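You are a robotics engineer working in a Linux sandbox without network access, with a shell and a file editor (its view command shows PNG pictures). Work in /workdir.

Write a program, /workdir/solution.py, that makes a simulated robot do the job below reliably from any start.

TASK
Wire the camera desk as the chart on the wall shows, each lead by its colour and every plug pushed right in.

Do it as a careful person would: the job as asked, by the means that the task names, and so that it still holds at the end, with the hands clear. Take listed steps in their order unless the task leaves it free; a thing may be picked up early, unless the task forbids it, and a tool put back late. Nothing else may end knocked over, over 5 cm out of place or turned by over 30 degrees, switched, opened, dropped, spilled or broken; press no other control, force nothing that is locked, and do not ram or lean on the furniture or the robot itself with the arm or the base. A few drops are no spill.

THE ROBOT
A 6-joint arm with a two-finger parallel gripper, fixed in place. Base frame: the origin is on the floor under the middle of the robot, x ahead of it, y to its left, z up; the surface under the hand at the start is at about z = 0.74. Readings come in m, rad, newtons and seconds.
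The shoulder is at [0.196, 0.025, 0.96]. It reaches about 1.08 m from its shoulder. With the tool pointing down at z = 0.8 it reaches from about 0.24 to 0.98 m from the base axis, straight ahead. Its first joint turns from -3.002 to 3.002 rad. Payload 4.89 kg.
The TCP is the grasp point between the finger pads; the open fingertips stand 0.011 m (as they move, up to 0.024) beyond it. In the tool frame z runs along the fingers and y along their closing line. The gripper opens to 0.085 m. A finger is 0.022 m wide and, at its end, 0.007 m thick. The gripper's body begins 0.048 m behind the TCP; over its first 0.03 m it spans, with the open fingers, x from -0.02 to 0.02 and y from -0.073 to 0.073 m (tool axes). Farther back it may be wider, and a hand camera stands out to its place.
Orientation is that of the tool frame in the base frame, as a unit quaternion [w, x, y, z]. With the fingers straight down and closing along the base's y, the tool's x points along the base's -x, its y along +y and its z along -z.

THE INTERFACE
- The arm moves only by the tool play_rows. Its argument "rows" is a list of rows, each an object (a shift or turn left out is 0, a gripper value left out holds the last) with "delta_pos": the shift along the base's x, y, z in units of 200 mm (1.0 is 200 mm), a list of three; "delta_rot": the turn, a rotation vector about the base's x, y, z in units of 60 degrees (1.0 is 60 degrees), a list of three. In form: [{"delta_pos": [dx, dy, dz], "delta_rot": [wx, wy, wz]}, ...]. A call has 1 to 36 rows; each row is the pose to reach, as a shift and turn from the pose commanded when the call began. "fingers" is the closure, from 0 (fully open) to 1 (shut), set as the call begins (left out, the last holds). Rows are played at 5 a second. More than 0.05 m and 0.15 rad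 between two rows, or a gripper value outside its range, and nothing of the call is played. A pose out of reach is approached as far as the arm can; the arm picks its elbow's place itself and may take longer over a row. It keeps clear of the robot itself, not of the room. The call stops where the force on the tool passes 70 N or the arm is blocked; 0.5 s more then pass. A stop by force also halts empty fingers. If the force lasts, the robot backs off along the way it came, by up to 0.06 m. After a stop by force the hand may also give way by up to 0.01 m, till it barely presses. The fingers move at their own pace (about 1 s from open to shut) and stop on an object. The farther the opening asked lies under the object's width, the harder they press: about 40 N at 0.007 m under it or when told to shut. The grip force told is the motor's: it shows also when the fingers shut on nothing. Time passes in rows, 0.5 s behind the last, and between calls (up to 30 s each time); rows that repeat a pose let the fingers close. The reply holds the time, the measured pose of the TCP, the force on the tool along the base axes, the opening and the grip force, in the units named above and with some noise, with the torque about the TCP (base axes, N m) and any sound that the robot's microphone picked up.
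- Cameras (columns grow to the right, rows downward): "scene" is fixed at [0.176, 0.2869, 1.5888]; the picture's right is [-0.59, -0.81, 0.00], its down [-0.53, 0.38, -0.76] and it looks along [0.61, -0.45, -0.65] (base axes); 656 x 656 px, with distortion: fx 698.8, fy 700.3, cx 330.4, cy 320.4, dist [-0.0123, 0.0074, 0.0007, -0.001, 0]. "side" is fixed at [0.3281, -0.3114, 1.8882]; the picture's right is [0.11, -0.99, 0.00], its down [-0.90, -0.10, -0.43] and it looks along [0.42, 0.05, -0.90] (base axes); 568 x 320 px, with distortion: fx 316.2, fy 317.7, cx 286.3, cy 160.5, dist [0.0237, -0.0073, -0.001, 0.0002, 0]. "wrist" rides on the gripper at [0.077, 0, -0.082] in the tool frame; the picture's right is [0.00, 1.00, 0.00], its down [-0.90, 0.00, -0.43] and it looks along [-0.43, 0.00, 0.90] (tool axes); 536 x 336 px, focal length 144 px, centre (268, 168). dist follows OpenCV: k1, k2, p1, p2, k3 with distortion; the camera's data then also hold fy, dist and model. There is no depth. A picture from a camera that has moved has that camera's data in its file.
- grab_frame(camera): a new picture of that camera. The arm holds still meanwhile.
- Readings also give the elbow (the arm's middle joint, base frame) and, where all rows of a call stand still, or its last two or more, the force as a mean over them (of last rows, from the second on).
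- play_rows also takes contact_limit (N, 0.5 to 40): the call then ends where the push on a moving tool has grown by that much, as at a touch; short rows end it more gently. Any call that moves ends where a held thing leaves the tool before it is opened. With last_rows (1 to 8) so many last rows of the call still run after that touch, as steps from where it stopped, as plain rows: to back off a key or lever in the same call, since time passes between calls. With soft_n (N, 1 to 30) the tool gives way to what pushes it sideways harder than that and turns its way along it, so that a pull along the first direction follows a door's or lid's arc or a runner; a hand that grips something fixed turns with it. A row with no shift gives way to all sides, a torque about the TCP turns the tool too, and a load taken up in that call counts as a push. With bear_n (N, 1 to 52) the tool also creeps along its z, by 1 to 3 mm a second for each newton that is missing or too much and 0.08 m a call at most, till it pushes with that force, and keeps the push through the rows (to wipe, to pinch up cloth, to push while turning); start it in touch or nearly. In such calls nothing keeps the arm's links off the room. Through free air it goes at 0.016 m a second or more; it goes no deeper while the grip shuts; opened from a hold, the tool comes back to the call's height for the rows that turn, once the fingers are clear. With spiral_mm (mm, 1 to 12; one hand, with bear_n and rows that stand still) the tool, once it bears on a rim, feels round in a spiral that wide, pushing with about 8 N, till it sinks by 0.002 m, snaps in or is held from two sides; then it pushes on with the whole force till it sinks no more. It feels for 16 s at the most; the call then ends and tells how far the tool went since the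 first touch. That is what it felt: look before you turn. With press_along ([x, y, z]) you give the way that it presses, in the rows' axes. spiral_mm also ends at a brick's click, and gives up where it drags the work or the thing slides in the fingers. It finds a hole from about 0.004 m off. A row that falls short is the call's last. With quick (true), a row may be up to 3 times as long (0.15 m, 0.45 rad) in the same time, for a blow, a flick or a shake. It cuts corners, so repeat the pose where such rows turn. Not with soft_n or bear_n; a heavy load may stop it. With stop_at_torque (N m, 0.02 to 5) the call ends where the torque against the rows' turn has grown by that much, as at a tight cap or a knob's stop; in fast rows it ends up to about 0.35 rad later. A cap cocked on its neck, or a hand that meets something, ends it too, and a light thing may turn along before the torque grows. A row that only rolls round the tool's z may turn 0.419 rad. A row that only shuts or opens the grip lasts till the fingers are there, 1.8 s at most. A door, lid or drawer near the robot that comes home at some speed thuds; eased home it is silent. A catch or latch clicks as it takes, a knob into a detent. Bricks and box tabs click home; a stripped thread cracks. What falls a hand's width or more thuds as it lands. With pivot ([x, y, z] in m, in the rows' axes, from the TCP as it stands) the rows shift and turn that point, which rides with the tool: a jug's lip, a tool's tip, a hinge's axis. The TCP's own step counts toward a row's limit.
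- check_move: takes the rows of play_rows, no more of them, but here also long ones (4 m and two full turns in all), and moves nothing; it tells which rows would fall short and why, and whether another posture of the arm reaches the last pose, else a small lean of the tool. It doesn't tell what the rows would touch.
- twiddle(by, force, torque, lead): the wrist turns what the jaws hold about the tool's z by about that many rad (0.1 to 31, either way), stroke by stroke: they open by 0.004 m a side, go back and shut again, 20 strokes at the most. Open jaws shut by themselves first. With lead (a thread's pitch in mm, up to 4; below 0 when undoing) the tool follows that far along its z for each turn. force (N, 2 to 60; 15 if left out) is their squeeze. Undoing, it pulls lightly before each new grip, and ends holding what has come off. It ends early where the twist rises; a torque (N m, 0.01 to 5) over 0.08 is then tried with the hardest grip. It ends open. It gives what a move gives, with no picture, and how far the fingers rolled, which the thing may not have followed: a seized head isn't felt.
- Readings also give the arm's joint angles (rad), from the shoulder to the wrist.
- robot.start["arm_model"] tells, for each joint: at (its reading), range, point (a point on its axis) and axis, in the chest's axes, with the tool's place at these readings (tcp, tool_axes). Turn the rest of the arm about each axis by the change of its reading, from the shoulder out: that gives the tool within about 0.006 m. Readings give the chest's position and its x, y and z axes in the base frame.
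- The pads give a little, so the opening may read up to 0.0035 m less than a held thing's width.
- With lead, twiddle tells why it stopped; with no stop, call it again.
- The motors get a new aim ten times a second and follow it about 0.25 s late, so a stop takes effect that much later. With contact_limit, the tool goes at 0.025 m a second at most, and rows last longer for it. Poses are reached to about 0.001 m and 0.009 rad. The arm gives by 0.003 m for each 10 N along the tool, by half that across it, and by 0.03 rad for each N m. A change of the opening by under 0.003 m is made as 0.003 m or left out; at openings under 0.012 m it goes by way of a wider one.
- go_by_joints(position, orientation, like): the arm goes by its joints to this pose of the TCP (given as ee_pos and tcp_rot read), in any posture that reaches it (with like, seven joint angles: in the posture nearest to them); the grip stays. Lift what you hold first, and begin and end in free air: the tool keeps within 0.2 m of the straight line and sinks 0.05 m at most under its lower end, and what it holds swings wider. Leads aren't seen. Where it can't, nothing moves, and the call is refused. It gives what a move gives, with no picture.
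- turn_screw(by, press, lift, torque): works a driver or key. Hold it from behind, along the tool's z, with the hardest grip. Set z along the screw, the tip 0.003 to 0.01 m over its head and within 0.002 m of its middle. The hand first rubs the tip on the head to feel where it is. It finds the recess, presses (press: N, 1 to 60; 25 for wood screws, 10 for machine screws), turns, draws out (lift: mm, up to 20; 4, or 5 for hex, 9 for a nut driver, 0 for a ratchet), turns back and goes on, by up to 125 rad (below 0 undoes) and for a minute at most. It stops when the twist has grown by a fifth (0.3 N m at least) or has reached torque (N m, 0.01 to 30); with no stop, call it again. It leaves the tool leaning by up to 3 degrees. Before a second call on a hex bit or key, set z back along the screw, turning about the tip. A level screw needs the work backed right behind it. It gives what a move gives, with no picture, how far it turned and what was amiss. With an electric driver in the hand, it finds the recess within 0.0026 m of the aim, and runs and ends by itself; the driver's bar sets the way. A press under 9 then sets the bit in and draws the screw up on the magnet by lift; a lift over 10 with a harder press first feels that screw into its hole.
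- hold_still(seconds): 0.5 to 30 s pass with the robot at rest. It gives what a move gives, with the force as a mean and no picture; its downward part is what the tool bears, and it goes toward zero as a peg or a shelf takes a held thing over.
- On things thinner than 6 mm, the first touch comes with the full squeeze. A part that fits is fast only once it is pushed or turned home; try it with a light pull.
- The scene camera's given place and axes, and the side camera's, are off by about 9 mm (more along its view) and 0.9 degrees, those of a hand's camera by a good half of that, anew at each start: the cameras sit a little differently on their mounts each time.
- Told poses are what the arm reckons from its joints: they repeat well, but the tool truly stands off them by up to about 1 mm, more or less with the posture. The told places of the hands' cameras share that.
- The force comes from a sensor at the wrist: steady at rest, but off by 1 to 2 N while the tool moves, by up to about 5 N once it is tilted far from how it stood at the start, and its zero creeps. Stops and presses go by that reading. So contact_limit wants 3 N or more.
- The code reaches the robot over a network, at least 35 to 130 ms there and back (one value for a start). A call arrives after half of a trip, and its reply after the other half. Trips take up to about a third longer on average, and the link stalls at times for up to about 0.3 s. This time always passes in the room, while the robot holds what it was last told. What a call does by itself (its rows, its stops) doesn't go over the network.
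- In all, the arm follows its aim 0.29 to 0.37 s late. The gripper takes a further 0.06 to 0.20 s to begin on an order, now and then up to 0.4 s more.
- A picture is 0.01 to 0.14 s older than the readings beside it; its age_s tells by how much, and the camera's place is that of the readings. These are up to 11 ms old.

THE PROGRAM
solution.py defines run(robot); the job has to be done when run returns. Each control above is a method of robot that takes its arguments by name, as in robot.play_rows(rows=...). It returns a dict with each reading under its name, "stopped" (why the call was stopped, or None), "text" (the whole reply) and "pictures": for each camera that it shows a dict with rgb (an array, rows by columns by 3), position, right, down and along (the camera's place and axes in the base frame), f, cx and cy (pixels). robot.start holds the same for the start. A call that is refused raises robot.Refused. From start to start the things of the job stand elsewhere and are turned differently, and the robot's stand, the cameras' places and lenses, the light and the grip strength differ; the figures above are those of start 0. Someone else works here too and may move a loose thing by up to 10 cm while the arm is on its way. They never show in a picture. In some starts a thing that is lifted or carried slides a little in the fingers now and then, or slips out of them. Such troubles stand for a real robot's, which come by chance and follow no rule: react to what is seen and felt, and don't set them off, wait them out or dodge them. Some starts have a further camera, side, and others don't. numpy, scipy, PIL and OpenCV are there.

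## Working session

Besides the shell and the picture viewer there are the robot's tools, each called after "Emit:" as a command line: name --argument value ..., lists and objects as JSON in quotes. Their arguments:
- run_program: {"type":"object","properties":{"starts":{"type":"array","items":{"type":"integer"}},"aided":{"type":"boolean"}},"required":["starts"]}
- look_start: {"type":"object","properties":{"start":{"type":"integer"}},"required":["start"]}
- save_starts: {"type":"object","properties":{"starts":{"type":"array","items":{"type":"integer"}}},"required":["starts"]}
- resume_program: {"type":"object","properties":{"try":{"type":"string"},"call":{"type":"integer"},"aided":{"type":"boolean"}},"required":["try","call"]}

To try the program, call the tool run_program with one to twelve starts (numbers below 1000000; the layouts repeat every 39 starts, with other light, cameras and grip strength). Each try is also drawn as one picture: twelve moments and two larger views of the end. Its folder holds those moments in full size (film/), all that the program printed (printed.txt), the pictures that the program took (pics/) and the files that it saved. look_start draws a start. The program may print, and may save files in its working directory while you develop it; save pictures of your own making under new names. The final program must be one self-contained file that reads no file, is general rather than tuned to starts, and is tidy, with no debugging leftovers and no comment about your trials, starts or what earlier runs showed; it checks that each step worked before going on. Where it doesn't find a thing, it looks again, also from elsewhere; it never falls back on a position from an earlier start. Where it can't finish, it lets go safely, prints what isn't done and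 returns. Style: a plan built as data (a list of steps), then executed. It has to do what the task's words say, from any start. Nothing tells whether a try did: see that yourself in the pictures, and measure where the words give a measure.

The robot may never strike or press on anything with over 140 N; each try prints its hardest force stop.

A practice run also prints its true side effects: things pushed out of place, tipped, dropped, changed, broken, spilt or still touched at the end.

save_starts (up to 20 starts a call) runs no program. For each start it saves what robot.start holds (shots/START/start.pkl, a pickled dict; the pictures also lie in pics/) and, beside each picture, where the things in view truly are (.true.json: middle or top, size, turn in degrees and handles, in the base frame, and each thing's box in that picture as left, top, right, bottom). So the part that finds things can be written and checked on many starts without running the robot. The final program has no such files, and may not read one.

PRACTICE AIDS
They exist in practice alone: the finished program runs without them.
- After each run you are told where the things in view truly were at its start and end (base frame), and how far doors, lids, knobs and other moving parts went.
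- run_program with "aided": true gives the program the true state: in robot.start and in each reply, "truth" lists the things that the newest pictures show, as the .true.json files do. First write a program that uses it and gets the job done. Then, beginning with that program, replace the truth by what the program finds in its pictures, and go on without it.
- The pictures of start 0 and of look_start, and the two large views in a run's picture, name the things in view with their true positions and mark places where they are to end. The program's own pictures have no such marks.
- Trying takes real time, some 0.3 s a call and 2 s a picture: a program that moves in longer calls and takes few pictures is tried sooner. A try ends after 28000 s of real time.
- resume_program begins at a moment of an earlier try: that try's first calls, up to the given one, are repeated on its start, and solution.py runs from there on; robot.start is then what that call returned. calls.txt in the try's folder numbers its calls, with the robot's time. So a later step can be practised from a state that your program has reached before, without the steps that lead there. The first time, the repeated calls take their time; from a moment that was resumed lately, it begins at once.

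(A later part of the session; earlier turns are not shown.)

Emit:
run_program --starts '[1020,1021,1024,1026,1030,1037,1040,1046,1047,1048,1049,1050]'

```text
start 1020: the program ran to its end; ended at 800 s after 534 calls; force stops 0; side effects: none; picture: runs/020_start1020/film.png
truly, at the start (base frame, m): red lead middle [0.558, 0.041, 0.745]; red plug middle [0.658, 0.099, 0.747], turned -79.0 degrees; red plug middle [0.673, 0.025, 0.747], turned -79.0 degrees; blue lead middle [0.514, -0.051, 0.744]; blue plug middle [0.631, -0.038, 0.748], turned -102.0 degrees; blue plug middle [0.609, -0.117, 0.747], turned -106.0 degrees; yellow lead middle [0.563, -0.162, 0.743]; yellow plug middle [0.686, -0.148, 0.747], turned -114.0 degrees; yellow plug middle [0.656, -0.217, 0.747], turned -114.0 degrees; green lead middle [0.552, -0.383, 0.743]; green plug middle [0.658, -0.316, 0.747], turned -74.0 degrees; green plug middle [0.678, -0.388, 0.747], turned -75.0 degrees; purple lead middle [0.6, -0.495, 0.743]; purple plug middle [0.716, -0.484, 0.747], turned -103.0 degrees; purple plug middle [0.697, -0.557, 0.747], turned -104.0 degrees
truly, at the end (base frame, m): red lead middle [0.622, 0.025, 0.76]; red plug middle [0.725, 0.115, 0.78], turned -89.0 degrees; red plug middle [0.725, -0.065, 0.78], turned -90.0 degrees; blue lead middle [0.639, -0.039, 0.766]; blue plug middle [0.725, -0.117, 0.78], turned -91.0 degrees; blue plug middle [0.725, 0.02, 0.78], turned -89.0 degrees; yellow lead middle [0.631, -0.294, 0.762]; yellow plug middle [0.725, -0.17, 0.78], turned -89.0 degrees; yellow plug middle [0.725, -0.36, 0.78], turned -90.0 degrees; green lead middle [0.628, -0.336, 0.76]; green plug middle [0.736, -0.223, 0.78], turned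 -90.0 degrees; green plug middle [0.736, -0.455, 0.78], turned -91.0 degrees; purple lead middle [0.637, -0.412, 0.766]; purple plug middle [0.725, -0.276, 0.78], turned -89.0 degrees; purple plug middle [0.725, -0.55, 0.78], turned -91.0 degrees

start 1021: the program ran to its end; ended at 729 s after 462 calls; force stops 0; side effects: none; picture: runs/020_start1021/film.png
truly, at the start (base frame, m): red lead middle [0.51, -0.041, 0.743]; red plug middle [0.624, -0.019, 0.747], turned -98.0 degrees; red plug middle [0.613, -0.093, 0.747], turned -98.0 degrees; blue lead middle [0.612, -0.046, 0.751]; blue plug middle [0.723, -0.008, 0.747], turned -90.0 degrees; blue plug middle [0.723, -0.083, 0.747], turned -90.0 degrees; yellow lead middle [0.642, -0.216, 0.743]; yellow plug middle [0.733, -0.144, 0.747], turned -70.0 degrees; yellow plug middle [0.758, -0.215, 0.747], turned -70.0 degrees; green lead middle [0.625, -0.459, 0.743]; green plug middle [0.725, -0.404, 0.747], turned -64.0 degrees; green plug middle [0.757, -0.471, 0.747], turned -64.0 degrees; purple lead middle [0.511, -0.596, 0.743]; purple plug middle [0.598, -0.519, 0.747], turned -67.0 degrees; purple plug middle [0.627, -0.588, 0.747], turned -67.0 degrees
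truly, at the end (base frame, m): red lead middle [0.671, -0.025, 0.763]; red plug middle [0.775, 0.065, 0.78], turned -89.0 degrees; red plug middle [0.775, -0.115, 0.78], turned -90.0 degrees; blue lead middle [0.667, -0.1, 0.763]; blue plug middle [0.775, -0.03, 0.78], turned -90.0 degrees; blue plug middle [0.775, -0.168, 0.78], turned -90.0 degrees; yellow lead middle [0.673, -0.315, 0.76]; yellow plug middle [0.775, -0.22, 0.78], turned -89.0 degrees; yellow plug middle [0.775, -0.41, 0.78], turned -90.0 degrees; green lead middle [0.681, -0.379, 0.761]; green plug middle [0.786, -0.273, 0.78], turned -90.0 degrees; green plug middle [0.786, -0.505, 0.78], turned -90.0 degrees; purple lead middle [0.687, -0.463, 0.767]; purple plug middle [0.775, -0.326, 0.78], turned -89.0 degrees; purple plug middle [0.775, -0.6, 0.78], turned -91.0 degrees

start 1024: the program ran to its end; ended at 834 s after 579 calls; force stops 0; side effects: none; picture: runs/020_start1024/film.png
truly, at the start (base frame, m): red lead middle [0.672, 0.17, 0.743]; red plug middle [0.768, 0.233, 0.747], turned -76.0 degrees; red plug middle [0.787, 0.161, 0.747], turned -76.0 degrees; blue lead middle [0.606, -0.045, 0.744]; blue plug middle [0.698, 0.027, 0.747], turned -71.0 degrees; blue plug middle [0.722, -0.046, 0.748], turned -71.0 degrees; yellow lead middle [0.634, -0.11, 0.745]; yellow plug middle [0.746, -0.126, 0.747], turned -117.0 degrees; yellow plug middle [0.72, -0.186, 0.747], turned -113.0 degrees; green lead middle [0.654, -0.234, 0.744]; green plug middle [0.773, -0.279, 0.747], turned -129.0 degrees; green plug middle [0.725, -0.337, 0.747], turned -129.0 degrees; purple lead middle [0.688, -0.363, 0.743]; purple plug middle [0.804, -0.368, 0.747],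 turned -111.0 degrees; purple plug middle [0.776, -0.438, 0.747], turned -111.0 degrees
truly, at the end (base frame, m): red lead middle [0.721, 0.075, 0.763]; red plug middle [0.825, 0.165, 0.78], turned -89.0 degrees; red plug middle [0.825, -0.015, 0.78], turned -90.0 degrees; blue lead middle [0.719, 0.0, 0.759]; blue plug middle [0.825, 0.07, 0.78], turned -90.0 degrees; blue plug middle [0.825, -0.067, 0.78], turned -90.0 degrees; yellow lead middle [0.723, -0.215, 0.759]; yellow plug middle [0.825, -0.12, 0.78], turned -90.0 degrees; yellow plug middle [0.825, -0.31, 0.78], turned -90.0 degrees; green lead middle [0.729, -0.29, 0.765]; green plug middle [0.836, -0.173, 0.78], turned -90.0 degrees; green plug middle [0.836, -0.405, 0.78], turned -90.0 degrees; purple lead middle [0.737, -0.362, 0.765]; purple plug middle [0.825, -0.225, 0.78], turned -89.0 degrees; purple plug middle [0.825, -0.5, 0.78], turned -91.0 degrees
yellow lead, switcher MONITOR: the yellow plug cannot be got at; looking again
yellow lead, switcher MONITOR: the yellow plug cannot be got at; looking again
yellow lead, switcher MONITOR: the yellow plug cannot be got at; looking again
yellow lead, switcher MONITOR: the yellow plug cannot be got at; looking again
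yellow lead, switcher MONITOR: something lay under the fingers; looking again

start 1026: the program ran to its end; ended at 1058 s after 716 calls; force stops 0; side effects: none; picture: runs/020_start1026/film.png
truly, at the start (base frame, m): red lead middle [0.666, 0.112, 0.743]; red plug middle [0.764, 0.169, 0.747], turned -79.0 degrees; red plug middle [0.783, 0.096, 0.747], turned -79.0 degrees; blue lead middle [0.618, 0.005, 0.743]; blue plug middle [0.729, 0.04, 0.747], turned -91.0 degrees; blue plug middle [0.728, -0.04, 0.747], turned -96.0 degrees; yellow lead middle [0.66, -0.13, 0.743]; yellow plug middle [0.776, -0.134, 0.747], turned -111.0 degrees; yellow plug middle [0.749, -0.204, 0.747], turned -111.0 degrees; green lead middle [0.672, -0.383, 0.745]; green plug middle [0.762, -0.302, 0.747], turned -65.0 degrees; green plug middle [0.8, -0.362, 0.747], turned -67.0 degrees; purple lead middle [0.673, -0.405, 0.745]; purple plug middle [0.787, -0.43, 0.748], turned -122.0 degrees; purple plug middle [0.746, -0.496, 0.747], turned -122.0 degrees
truly, at the end (base frame, m): red lead middle [0.721, 0.075, 0.763]; red plug middle [0.825, 0.165, 0.78], turned -90.0 degrees; red plug middle [0.825, -0.015, 0.78], turned -91.0 degrees; blue lead middle [0.719, 0.002, 0.76]; blue plug middle [0.825, 0.07, 0.78], turned -90.0 degrees; blue plug middle [0.825, -0.067, 0.78], turned -90.0 degrees; yellow lead middle [0.723, -0.215, 0.759]; yellow plug middle [0.825, -0.12, 0.78], turned -89.0 degrees; yellow plug middle [0.825, -0.31, 0.78], turned -91.0 degrees; green lead middle [0.729, -0.291, 0.764]; green plug middle [0.836, -0.173, 0.78], turned -90.0 degrees; green plug middle [0.836, -0.405, 0.78], turned -90.0 degrees; purple lead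 middle [0.738, -0.362, 0.765]; purple plug middle [0.825, -0.225, 0.78], turned -90.0 degrees; purple plug middle [0.825, -0.5, 0.78], turned -91.0 degrees
purple lead, switcher RECORD: something lay under the fingers; looking again
purple lead, switcher RECORD: something lay under the fingers; looking again
purple lead, switcher RECORD: something lay under the fingers; looking again
purple lead, switcher RECORD: something lay under the fingers; looking again
purple lead, switcher RECORD: something lay under the fingers; looking again
purple lead, switcher RECORD: something lay under the fingers; looking again

start 1030: the program ran to its end; ended at 656 s after 419 calls; force stops 0; side effects: none; picture: runs/020_start1030/film.png
truly, at the start (base frame, m): red lead middle [0.656, 0.132, 0.743]; red plug middle [0.77, 0.113, 0.747], turned -118.0 degrees; red plug middle [0.735, 0.047, 0.747], turned -118.0 degrees; blue lead middle [0.634, -0.124, 0.743]; blue plug middle [0.725, -0.053, 0.747], turned -71.0 degrees; blue plug middle [0.75, -0.124, 0.747], turned -71.0 degrees; yellow lead middle [0.656, -0.275, 0.743]; yellow plug middle [0.766, -0.241, 0.747], turned -92.0 degrees; yellow plug middle [0.764, -0.316, 0.747], turned -92.0 degrees; green lead middle [0.543, -0.297, 0.744]; green plug middle [0.668, -0.275, 0.747], turned -97.0 degrees; green plug middle [0.657, -0.35, 0.747], turned -98.0 degrees; purple lead middle [0.657, -0.517, 0.743]; purple plug middle [0.773, -0.519, 0.747], turned -110.0 degrees; purple plug middle [0.748, -0.59, 0.747], turned -110.0 degrees
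truly, at the end (base frame, m): red lead middle [0.721, -0.025, 0.763]; red plug middle [0.825, 0.065, 0.78], turned -90.0 degrees; red plug middle [0.825, -0.115, 0.78], turned -91.0 degrees; blue lead middle [0.719, -0.099, 0.76]; blue plug middle [0.825, -0.03, 0.78], turned -90.0 degrees; blue plug middle [0.825, -0.167, 0.78], turned -90.0 degrees; yellow lead middle [0.723, -0.315, 0.759]; yellow plug middle [0.825, -0.22, 0.78], turned -89.0 degrees; yellow plug middle [0.825, -0.41, 0.78], turned -91.0 degrees; green lead middle [0.729, -0.388, 0.763]; green plug middle [0.836, -0.273, 0.78], turned -90.0 degrees; green plug middle [0.836, -0.505, 0.78], turned -90.0 degrees; purple lead middle [0.736, -0.462, 0.767]; purple plug middle [0.825, -0.326, 0.78], turned -88.0 degrees; purple plug middle [0.825, -0.6, 0.78], turned -92.0 degrees

start 1037: the program ran to its end; ended at 623 s after 420 calls; force stops 0; side effects: none; picture: runs/020_start1037/film.png
truly, at the start (base frame, m): red lead middle [0.591, 0.028, 0.743]; red plug middle [0.692, 0.085, 0.747], turned -79.0 degrees; red plug middle [0.705, 0.011, 0.747], turned -79.0 degrees; blue lead middle [0.619, -0.175, 0.743]; blue plug middle [0.691, -0.085, 0.747], turned -58.0 degrees; blue plug middle [0.731, -0.148, 0.747], turned -58.0 degrees; yellow lead middle [0.609, -0.201, 0.746]; yellow plug middle [0.726, -0.235, 0.748], turned -122.0 degrees; yellow plug middle [0.679, -0.282, 0.747], turned -117.0 degrees; green lead middle [0.621, -0.425, 0.743]; green plug middle [0.739, -0.382, 0.747], turned -87.0 degrees; green plug middle [0.743, -0.456, 0.747], turned -87.0 degrees; purple lead middle [0.636, -0.55, 0.743]; purple plug middle [0.751, -0.536, 0.747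], turned -102.0 degrees; purple plug middle [0.736, -0.609, 0.747], turned -102.0 degrees
truly, at the end (base frame, m): red lead middle [0.721, -0.024, 0.763]; red plug middle [0.825, 0.065, 0.78], turned -89.0 degrees; red plug middle [0.825, -0.115, 0.78], turned -91.0 degrees; blue lead middle [0.719, -0.099, 0.76]; blue plug middle [0.825, -0.03, 0.78], turned -90.0 degrees; blue plug middle [0.825, -0.168, 0.78], turned -90.0 degrees; yellow lead middle [0.723, -0.316, 0.76]; yellow plug middle [0.825, -0.221, 0.78], turned -88.0 degrees; yellow plug middle [0.825, -0.41, 0.78], turned -91.0 degrees; green lead middle [0.729, -0.389, 0.763]; green plug middle [0.836, -0.273, 0.78], turned -90.0 degrees; green plug middle [0.836, -0.505, 0.78], turned -90.0 degrees; purple lead middle [0.737, -0.462, 0.767]; purple plug middle [0.825, -0.325, 0.78], turned -90.0 degrees; purple plug middle [0.825, -0.6, 0.78], turned -91.0 degrees

start 1040: the program ran to its end; ended at 906 s after 616 calls; force stops 0; side effects: none; picture: runs/020_start1040/film.png
truly, at the start (base frame, m): red lead middle [0.584, 0.01, 0.743]; red plug middle [0.681, 0.074, 0.747], turned -75.0 degrees; red plug middle [0.7, 0.002, 0.747], turned -75.0 degrees; blue lead middle [0.583, -0.156, 0.745]; blue plug middle [0.683, -0.101, 0.747], turned -81.0 degrees; blue plug middle [0.7, -0.175, 0.747], turned -81.0 degrees; yellow lead middle [0.538, -0.23, 0.744]; yellow plug middle [0.655, -0.231, 0.748], turned -110.0 degrees; yellow plug middle [0.625, -0.308, 0.747], turned -113.0 degrees; green lead middle [0.542, -0.451, 0.745]; green plug middle [0.639, -0.37, 0.747], turned -66.0 degrees; green plug middle [0.667, -0.441, 0.747], turned -69.0 degrees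; purple lead middle [0.53, -0.539, 0.744]; purple plug middle [0.64, -0.506, 0.748], turned -93.0 degrees; purple plug middle [0.64, -0.587, 0.747], turned -95.0 degrees
truly, at the end (base frame, m): red lead middle [0.621, -0.024, 0.764]; red plug middle [0.725, 0.065, 0.78], turned -90.0 degrees; red plug middle [0.725, -0.115, 0.78], turned -91.0 degrees; blue lead middle [0.663, -0.164, 0.773]; blue plug middle [0.725, -0.031, 0.78], turned -86.0 degrees; blue plug middle [0.725, -0.168, 0.78], turned -89.0 degrees; yellow lead middle [0.665, -0.301, 0.776]; yellow plug middle [0.725, -0.409, 0.78], turned -93.0 degrees; yellow plug middle [0.725, -0.221, 0.78], turned -89.0 degrees; green lead middle [0.63, -0.39, 0.759]; green plug middle [0.736, -0.273, 0.78], turned -90.0 degrees; green plug middle [0.736, -0.505, 0.78], turned -90.0 degrees; purple lead middle [0.639, -0.462, 0.762]; purple plug middle [0.725, -0.325, 0.78], turned -90.0 degrees; purple plug middle [0.725, -0.6, 0.78], turned -91.0 degrees
yellow lead, switcher MONITOR: something lay under the fingers; looking again

start 1046: the program ran to its end; ended at 1009 s after 656 calls; force stops 0; side effects: none; picture: runs/020_start1046/film.png
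truly, at the start (base frame, m): red lead middle [0.668, 0.127, 0.743]; red plug middle [0.784, 0.137, 0.747], turned -104.0 degrees; red plug middle [0.765, 0.064, 0.747], turned -104.0 degrees; blue lead middle [0.552, -0.111, 0.743]; blue plug middle [0.661, -0.071, 0.747], turned -89.0 degrees; blue plug middle [0.663, -0.146, 0.747], turned -88.0 degrees; yellow lead middle [0.579, -0.276, 0.747]; yellow plug middle [0.683, -0.222, 0.747], turned -82.0 degrees; yellow plug middle [0.69, -0.294, 0.747], turned -81.0 degrees; green lead middle [0.606, -0.383, 0.745]; green plug middle [0.722, -0.339, 0.747], turned -88.0 degrees; green plug middle [0.729, -0.412, 0.747], turned -84.0 degrees; purple lead middle [0.599, -0.548, 0.743]; purple plug middle [0.7, -0.491, 0.747], turned -79.0 degrees; purple plug middle [0.714, -0.564, 0.747], turned -79.0 degrees
truly, at the end (base frame, m): red lead middle [0.671, -0.025, 0.763]; red plug middle [0.775, 0.064, 0.78], turned -89.0 degrees; red plug middle [0.775, -0.115, 0.78], turned -91.0 degrees; blue lead middle [0.669, -0.098, 0.76]; blue plug middle [0.775, -0.03, 0.78], turned -90.0 degrees; blue plug middle [0.775, -0.168, 0.78], turned -90.0 degrees; yellow lead middle [0.673, -0.317, 0.76]; yellow plug middle [0.775, -0.221, 0.78], turned -89.0 degrees; yellow plug middle [0.775, -0.41, 0.78], turned -90.0 degrees; green lead middle [0.679, -0.382, 0.76]; green plug middle [0.786, -0.273, 0.78], turned -90.0 degrees; green plug middle [0.786, -0.505, 0.78], turned -90.0 degrees; purple lead middle [0.688, -0.462, 0.765]; purple plug middle [0.775, -0.326, 0.78], turned -90.0 degrees; purple plug middle [0.775, -0.6, 0.78], turned -92.0 degrees
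yellow lead, MONITOR in: something lay under the fingers; looking again
yellow lead, MONITOR in: something lay under the fingers; looking again
yellow lead, MONITOR in: something lay under the fingers; looking again

start 1047: the program ran to its end; ended at 858 s after 589 calls; force stops 0; side effects: none; picture: runs/020_start1047/film.png
truly, at the start (base frame, m): red lead middle [0.644, 0.06, 0.743]; red plug middle [0.757, 0.096, 0.747], turned -90.0 degrees; red plug middle [0.75, 0.03, 0.747], turned -85.0 degrees; blue lead middle [0.615, -0.09, 0.743]; blue plug middle [0.712, -0.04, 0.747], turned -83.0 degrees; blue plug middle [0.733, -0.099, 0.747], turned -78.0 degrees; yellow lead middle [0.663, -0.246, 0.743]; yellow plug middle [0.768, -0.201, 0.747], turned -81.0 degrees; yellow plug middle [0.779, -0.275, 0.747], turned -81.0 degrees; green lead middle [0.588, -0.373, 0.743]; green plug middle [0.692, -0.301, 0.747], turned -73.0 degrees; green plug middle [0.714, -0.373, 0.747], turned -73.0 degrees; purple lead middle [0.655, -0.453, 0.743]; purple plug middle [0.776, -0.427, 0.747], turned -113.0 degrees; purple plug middle [0.747, -0.497, 0.747], turned -113.0 degrees
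truly, at the end (base frame, m): red lead middle [0.721, 0.025, 0.764]; red plug middle [0.825, 0.115, 0.78], turned -90.0 degrees; red plug middle [0.825, -0.065, 0.78], turned -90.0 degrees; blue lead middle [0.719, -0.049, 0.76]; blue plug middle [0.825, 0.02, 0.78], turned -90.0 degrees; blue plug middle [0.825, -0.118, 0.78], turned -90.0 degrees; yellow lead middle [0.723, -0.26, 0.759]; yellow plug middle [0.825, -0.17, 0.78], turned -90.0 degrees; yellow plug middle [0.825, -0.36, 0.78], turned -90.0 degrees; green lead middle [0.729, -0.339, 0.764]; green plug middle [0.836, -0.223, 0.78], turned -90.0 degrees; green plug middle [0.836, -0.455, 0.78], turned -90.0 degrees; purple lead middle [0.739, -0.418, 0.764]; purple plug middle [0.825, -0.275, 0.78], turned -89.0 degrees; purple plug middle [0.825, -0.55, 0.78], turned -90.0 degrees
green lead, switcher MIC: the plug was not found; looking again

start 1048: the program ran to its end; ended at 585 s after 384 calls; force stops 0; side effects: none; picture: runs/020_start1048/film.png
truly, at the start (base frame, m): red lead middle [0.519, 0.012, 0.743]; red plug middle [0.62, 0.069, 0.747], turned -80.0 degrees; red plug middle [0.633, -0.005, 0.747], turned -80.0 degrees; blue lead middle [0.637, -0.049, 0.743]; blue plug middle [0.754, -0.003, 0.747], turned -115.0 degrees; blue plug middle [0.722, -0.072, 0.747], turned -115.0 degrees; yellow lead middle [0.596, -0.247, 0.743]; yellow plug middle [0.7, -0.196, 0.747], turned -83.0 degrees; yellow plug middle [0.71, -0.27, 0.747], turned -83.0 degrees; green lead middle [0.617, -0.458, 0.743]; green plug middle [0.724, -0.393, 0.747], turned -76.0 degrees; green plug middle [0.743, -0.465, 0.747], turned -76.0 degrees; purple lead middle [0.557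, -0.605, 0.743]; purple plug middle [0.652, -0.537, 0.747], turned -73.0 degrees; purple plug middle [0.673, -0.609, 0.747], turned -73.0 degrees
truly, at the end (base frame, m): red lead middle [0.672, -0.025, 0.762]; red plug middle [0.775, 0.065, 0.78], turned -89.0 degrees; red plug middle [0.775, -0.115, 0.78], turned -90.0 degrees; blue lead middle [0.682, -0.138, 0.761]; blue plug middle [0.775, -0.03, 0.78], turned -90.0 degrees; blue plug middle [0.775, -0.168, 0.78], turned -90.0 degrees; yellow lead middle [0.673, -0.315, 0.759]; yellow plug middle [0.775, -0.22, 0.78], turned -90.0 degrees; yellow plug middle [0.775, -0.41, 0.78], turned -90.0 degrees; green lead middle [0.679, -0.389, 0.763]; green plug middle [0.786, -0.273, 0.78], turned -90.0 degrees; green plug middle [0.786, -0.505, 0.78], turned -90.0 degrees; purple lead middle [0.687, -0.462, 0.767]; purple plug middle [0.775, -0.325, 0.78], turned -90.0 degrees; purple plug middle [0.775, -0.6, 0.78], turned -91.0 degrees

start 1049: the program ran to its end; ended at 765 s after 514 calls; force stops 0; side effects: none; picture: runs/020_start1049/film.png
truly, at the start (base frame, m): red lead middle [0.535, -0.033, 0.743]; red plug middle [0.648, -0.006, 0.747], turned -95.0 degrees; red plug middle [0.641, -0.08, 0.747], turned -95.0 degrees; blue lead middle [0.586, -0.275, 0.746]; blue plug middle [0.631, -0.172, 0.747], turned -47.0 degrees; blue plug middle [0.691, -0.219, 0.748], turned -45.0 degrees; yellow lead middle [0.598, -0.311, 0.743]; yellow plug middle [0.715, -0.332, 0.747], turned -119.0 degrees; yellow plug middle [0.671, -0.396, 0.747], turned -117.0 degrees; green lead middle [0.476, -0.504, 0.743]; green plug middle [0.593, -0.459, 0.747], turned -86.0 degrees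; green plug middle [0.599, -0.533, 0.747], turned -85.0 degrees; purple lead middle [0.579, -0.575, 0.743]; purple plug middle [0.701, -0.539, 0.747], turned -118.0 degrees; purple plug middle [0.666, -0.605, 0.747], turned -118.0 degrees
truly, at the end (base frame, m): red lead middle [0.621, -0.125, 0.763]; red plug middle [0.725, -0.035, 0.78], turned -89.0 degrees; red plug middle [0.725, -0.215, 0.78], turned -90.0 degrees; blue lead middle [0.619, -0.199, 0.76]; blue plug middle [0.725, -0.13, 0.78], turned -90.0 degrees; blue plug middle [0.725, -0.268, 0.78], turned -90.0 degrees; yellow lead middle [0.623, -0.415, 0.759]; yellow plug middle [0.725, -0.32, 0.78], turned -89.0 degrees; yellow plug middle [0.725, -0.51, 0.78], turned -91.0 degrees; green lead middle [0.63, -0.489, 0.76]; green plug middle [0.736, -0.373, 0.78], turned -90.0 degrees; green plug middle [0.736, -0.605, 0.78], turned -90.0 degrees; purple lead middle [0.641, -0.574, 0.763]; purple plug middle [0.725, -0.425, 0.78], turned -90.0 degrees; purple plug middle [0.725, -0.7, 0.78], turned -91.0 degrees

start 1050: the program ran to its end; ended at 512 s after 328 calls; force stops 0; side effects: none; picture: runs/020_start1050/film.png
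truly, at the start (base frame, m): red lead middle [0.619, 0.03, 0.743]; red plug middle [0.723, 0.079, 0.747], turned -83.0 degrees; red plug middle [0.733, 0.005, 0.747], turned -84.0 degrees; blue lead middle [0.633, -0.098, 0.743]; blue plug middle [0.748, -0.118, 0.747], turned -118.0 degrees; blue plug middle [0.712, -0.183, 0.747], turned -119.0 degrees; yellow lead middle [0.607, -0.337, 0.744]; yellow plug middle [0.704, -0.267, 0.747], turned -73.0 degrees; yellow plug middle [0.715, -0.335, 0.747], turned -67.0 degrees; green lead middle [0.606, -0.448, 0.745]; green plug middle [0.712, -0.413, 0.747], turned -94.0 degrees; green plug middle [0.737, -0.47, 0.747], turned -84.0 degrees; purple lead middle [0.62, -0.614, 0.743]; purple plug middle [0.735, -0.62, 0.747], turned -112.0 degrees; purple plug middle [0.708, -0.69, 0.747], turned -111.0 degrees
truly, at the end (base frame, m): red lead middle [0.671, -0.074, 0.763]; red plug middle [0.775, 0.015, 0.78], turned -90.0 degrees; red plug middle [0.775, -0.165, 0.78], turned -91.0 degrees; blue lead middle [0.669, -0.149, 0.76]; blue plug middle [0.775, -0.08, 0.78], turned -90.0 degrees; blue plug middle [0.775, -0.218, 0.78], turned -90.0 degrees; yellow lead middle [0.673, -0.365, 0.76]; yellow plug middle [0.775, -0.27, 0.78], turned -90.0 degrees; yellow plug middle [0.775, -0.46, 0.78], turned -91.0 degrees; green lead middle [0.679, -0.438, 0.764]; green plug middle [0.786, -0.323, 0.78], turned -90.0 degrees; green plug middle [0.786, -0.555, 0.78], turned -90.0 degrees; purple lead middle [0.686, -0.513, 0.767]; purple plug middle [0.775, -0.376, 0.78], turned -88.0 degrees; purple plug middle [0.775, -0.65, 0.78], turned -91.0 degrees
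```

```bash
cd /workdir; md5sum solution.py; wc -l solution.py; ls runs | tail -15; ls runs/020_start1040
```

```text
8db86005e3b9d4f221f148a70194fff9  solution.py
1456 solution.py
019_start262
019_start263
019_start264
020_start1020
020_start1021
020_start1024
020_start1026
020_start1030
020_start1037
020_start1040
020_start1046
020_start1047
020_start1048
020_start1049
020_start1050
calls.txt
film
film.png
pics
printed.txt
solution.py
```

View /workdir/runs/020_start1040/film.png

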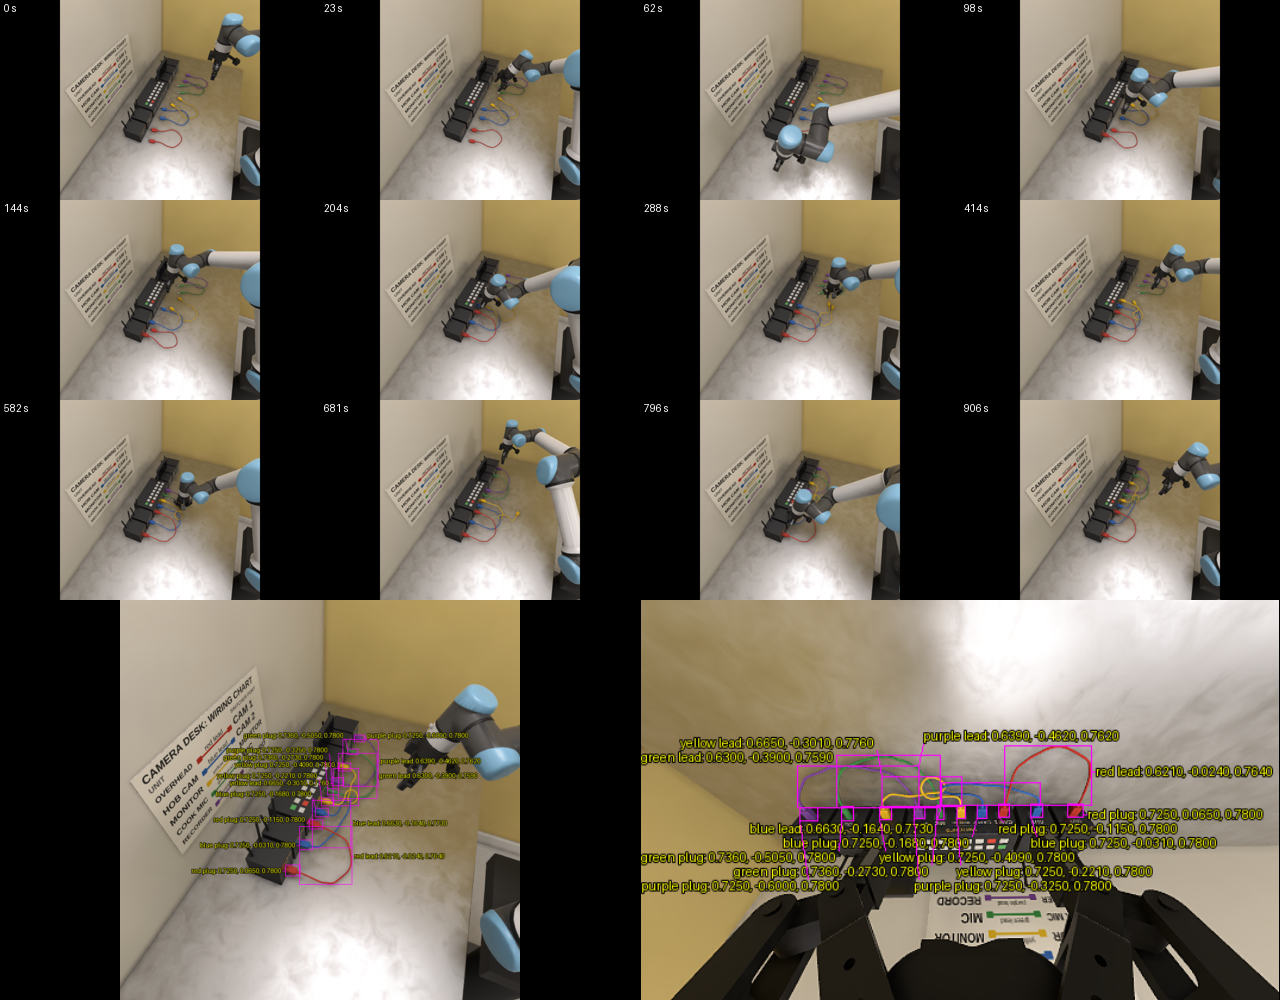

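```bash
cd /workdir; ls runs/020_start1040/film; cat runs/020_start1040/printed.txt | tail -40; ls runs/020_start1040/pics | tail -8
```

```text
00_0s.png
01_23s.png
02_62s.png
03_98s.png
04_144s.png
05_204s.png
06_288s.png
07_414s.png
08_582s.png
09_681s.png
10_796s.png
11_906s.png
yellow lead, switcher MONITOR: something lay under the fingers; looking again
663_wrist.json
663_wrist.png
665_wrist.json
665_wrist.png
667_wrist.json
667_wrist.png
669_wrist.json
669_wrist.png
```

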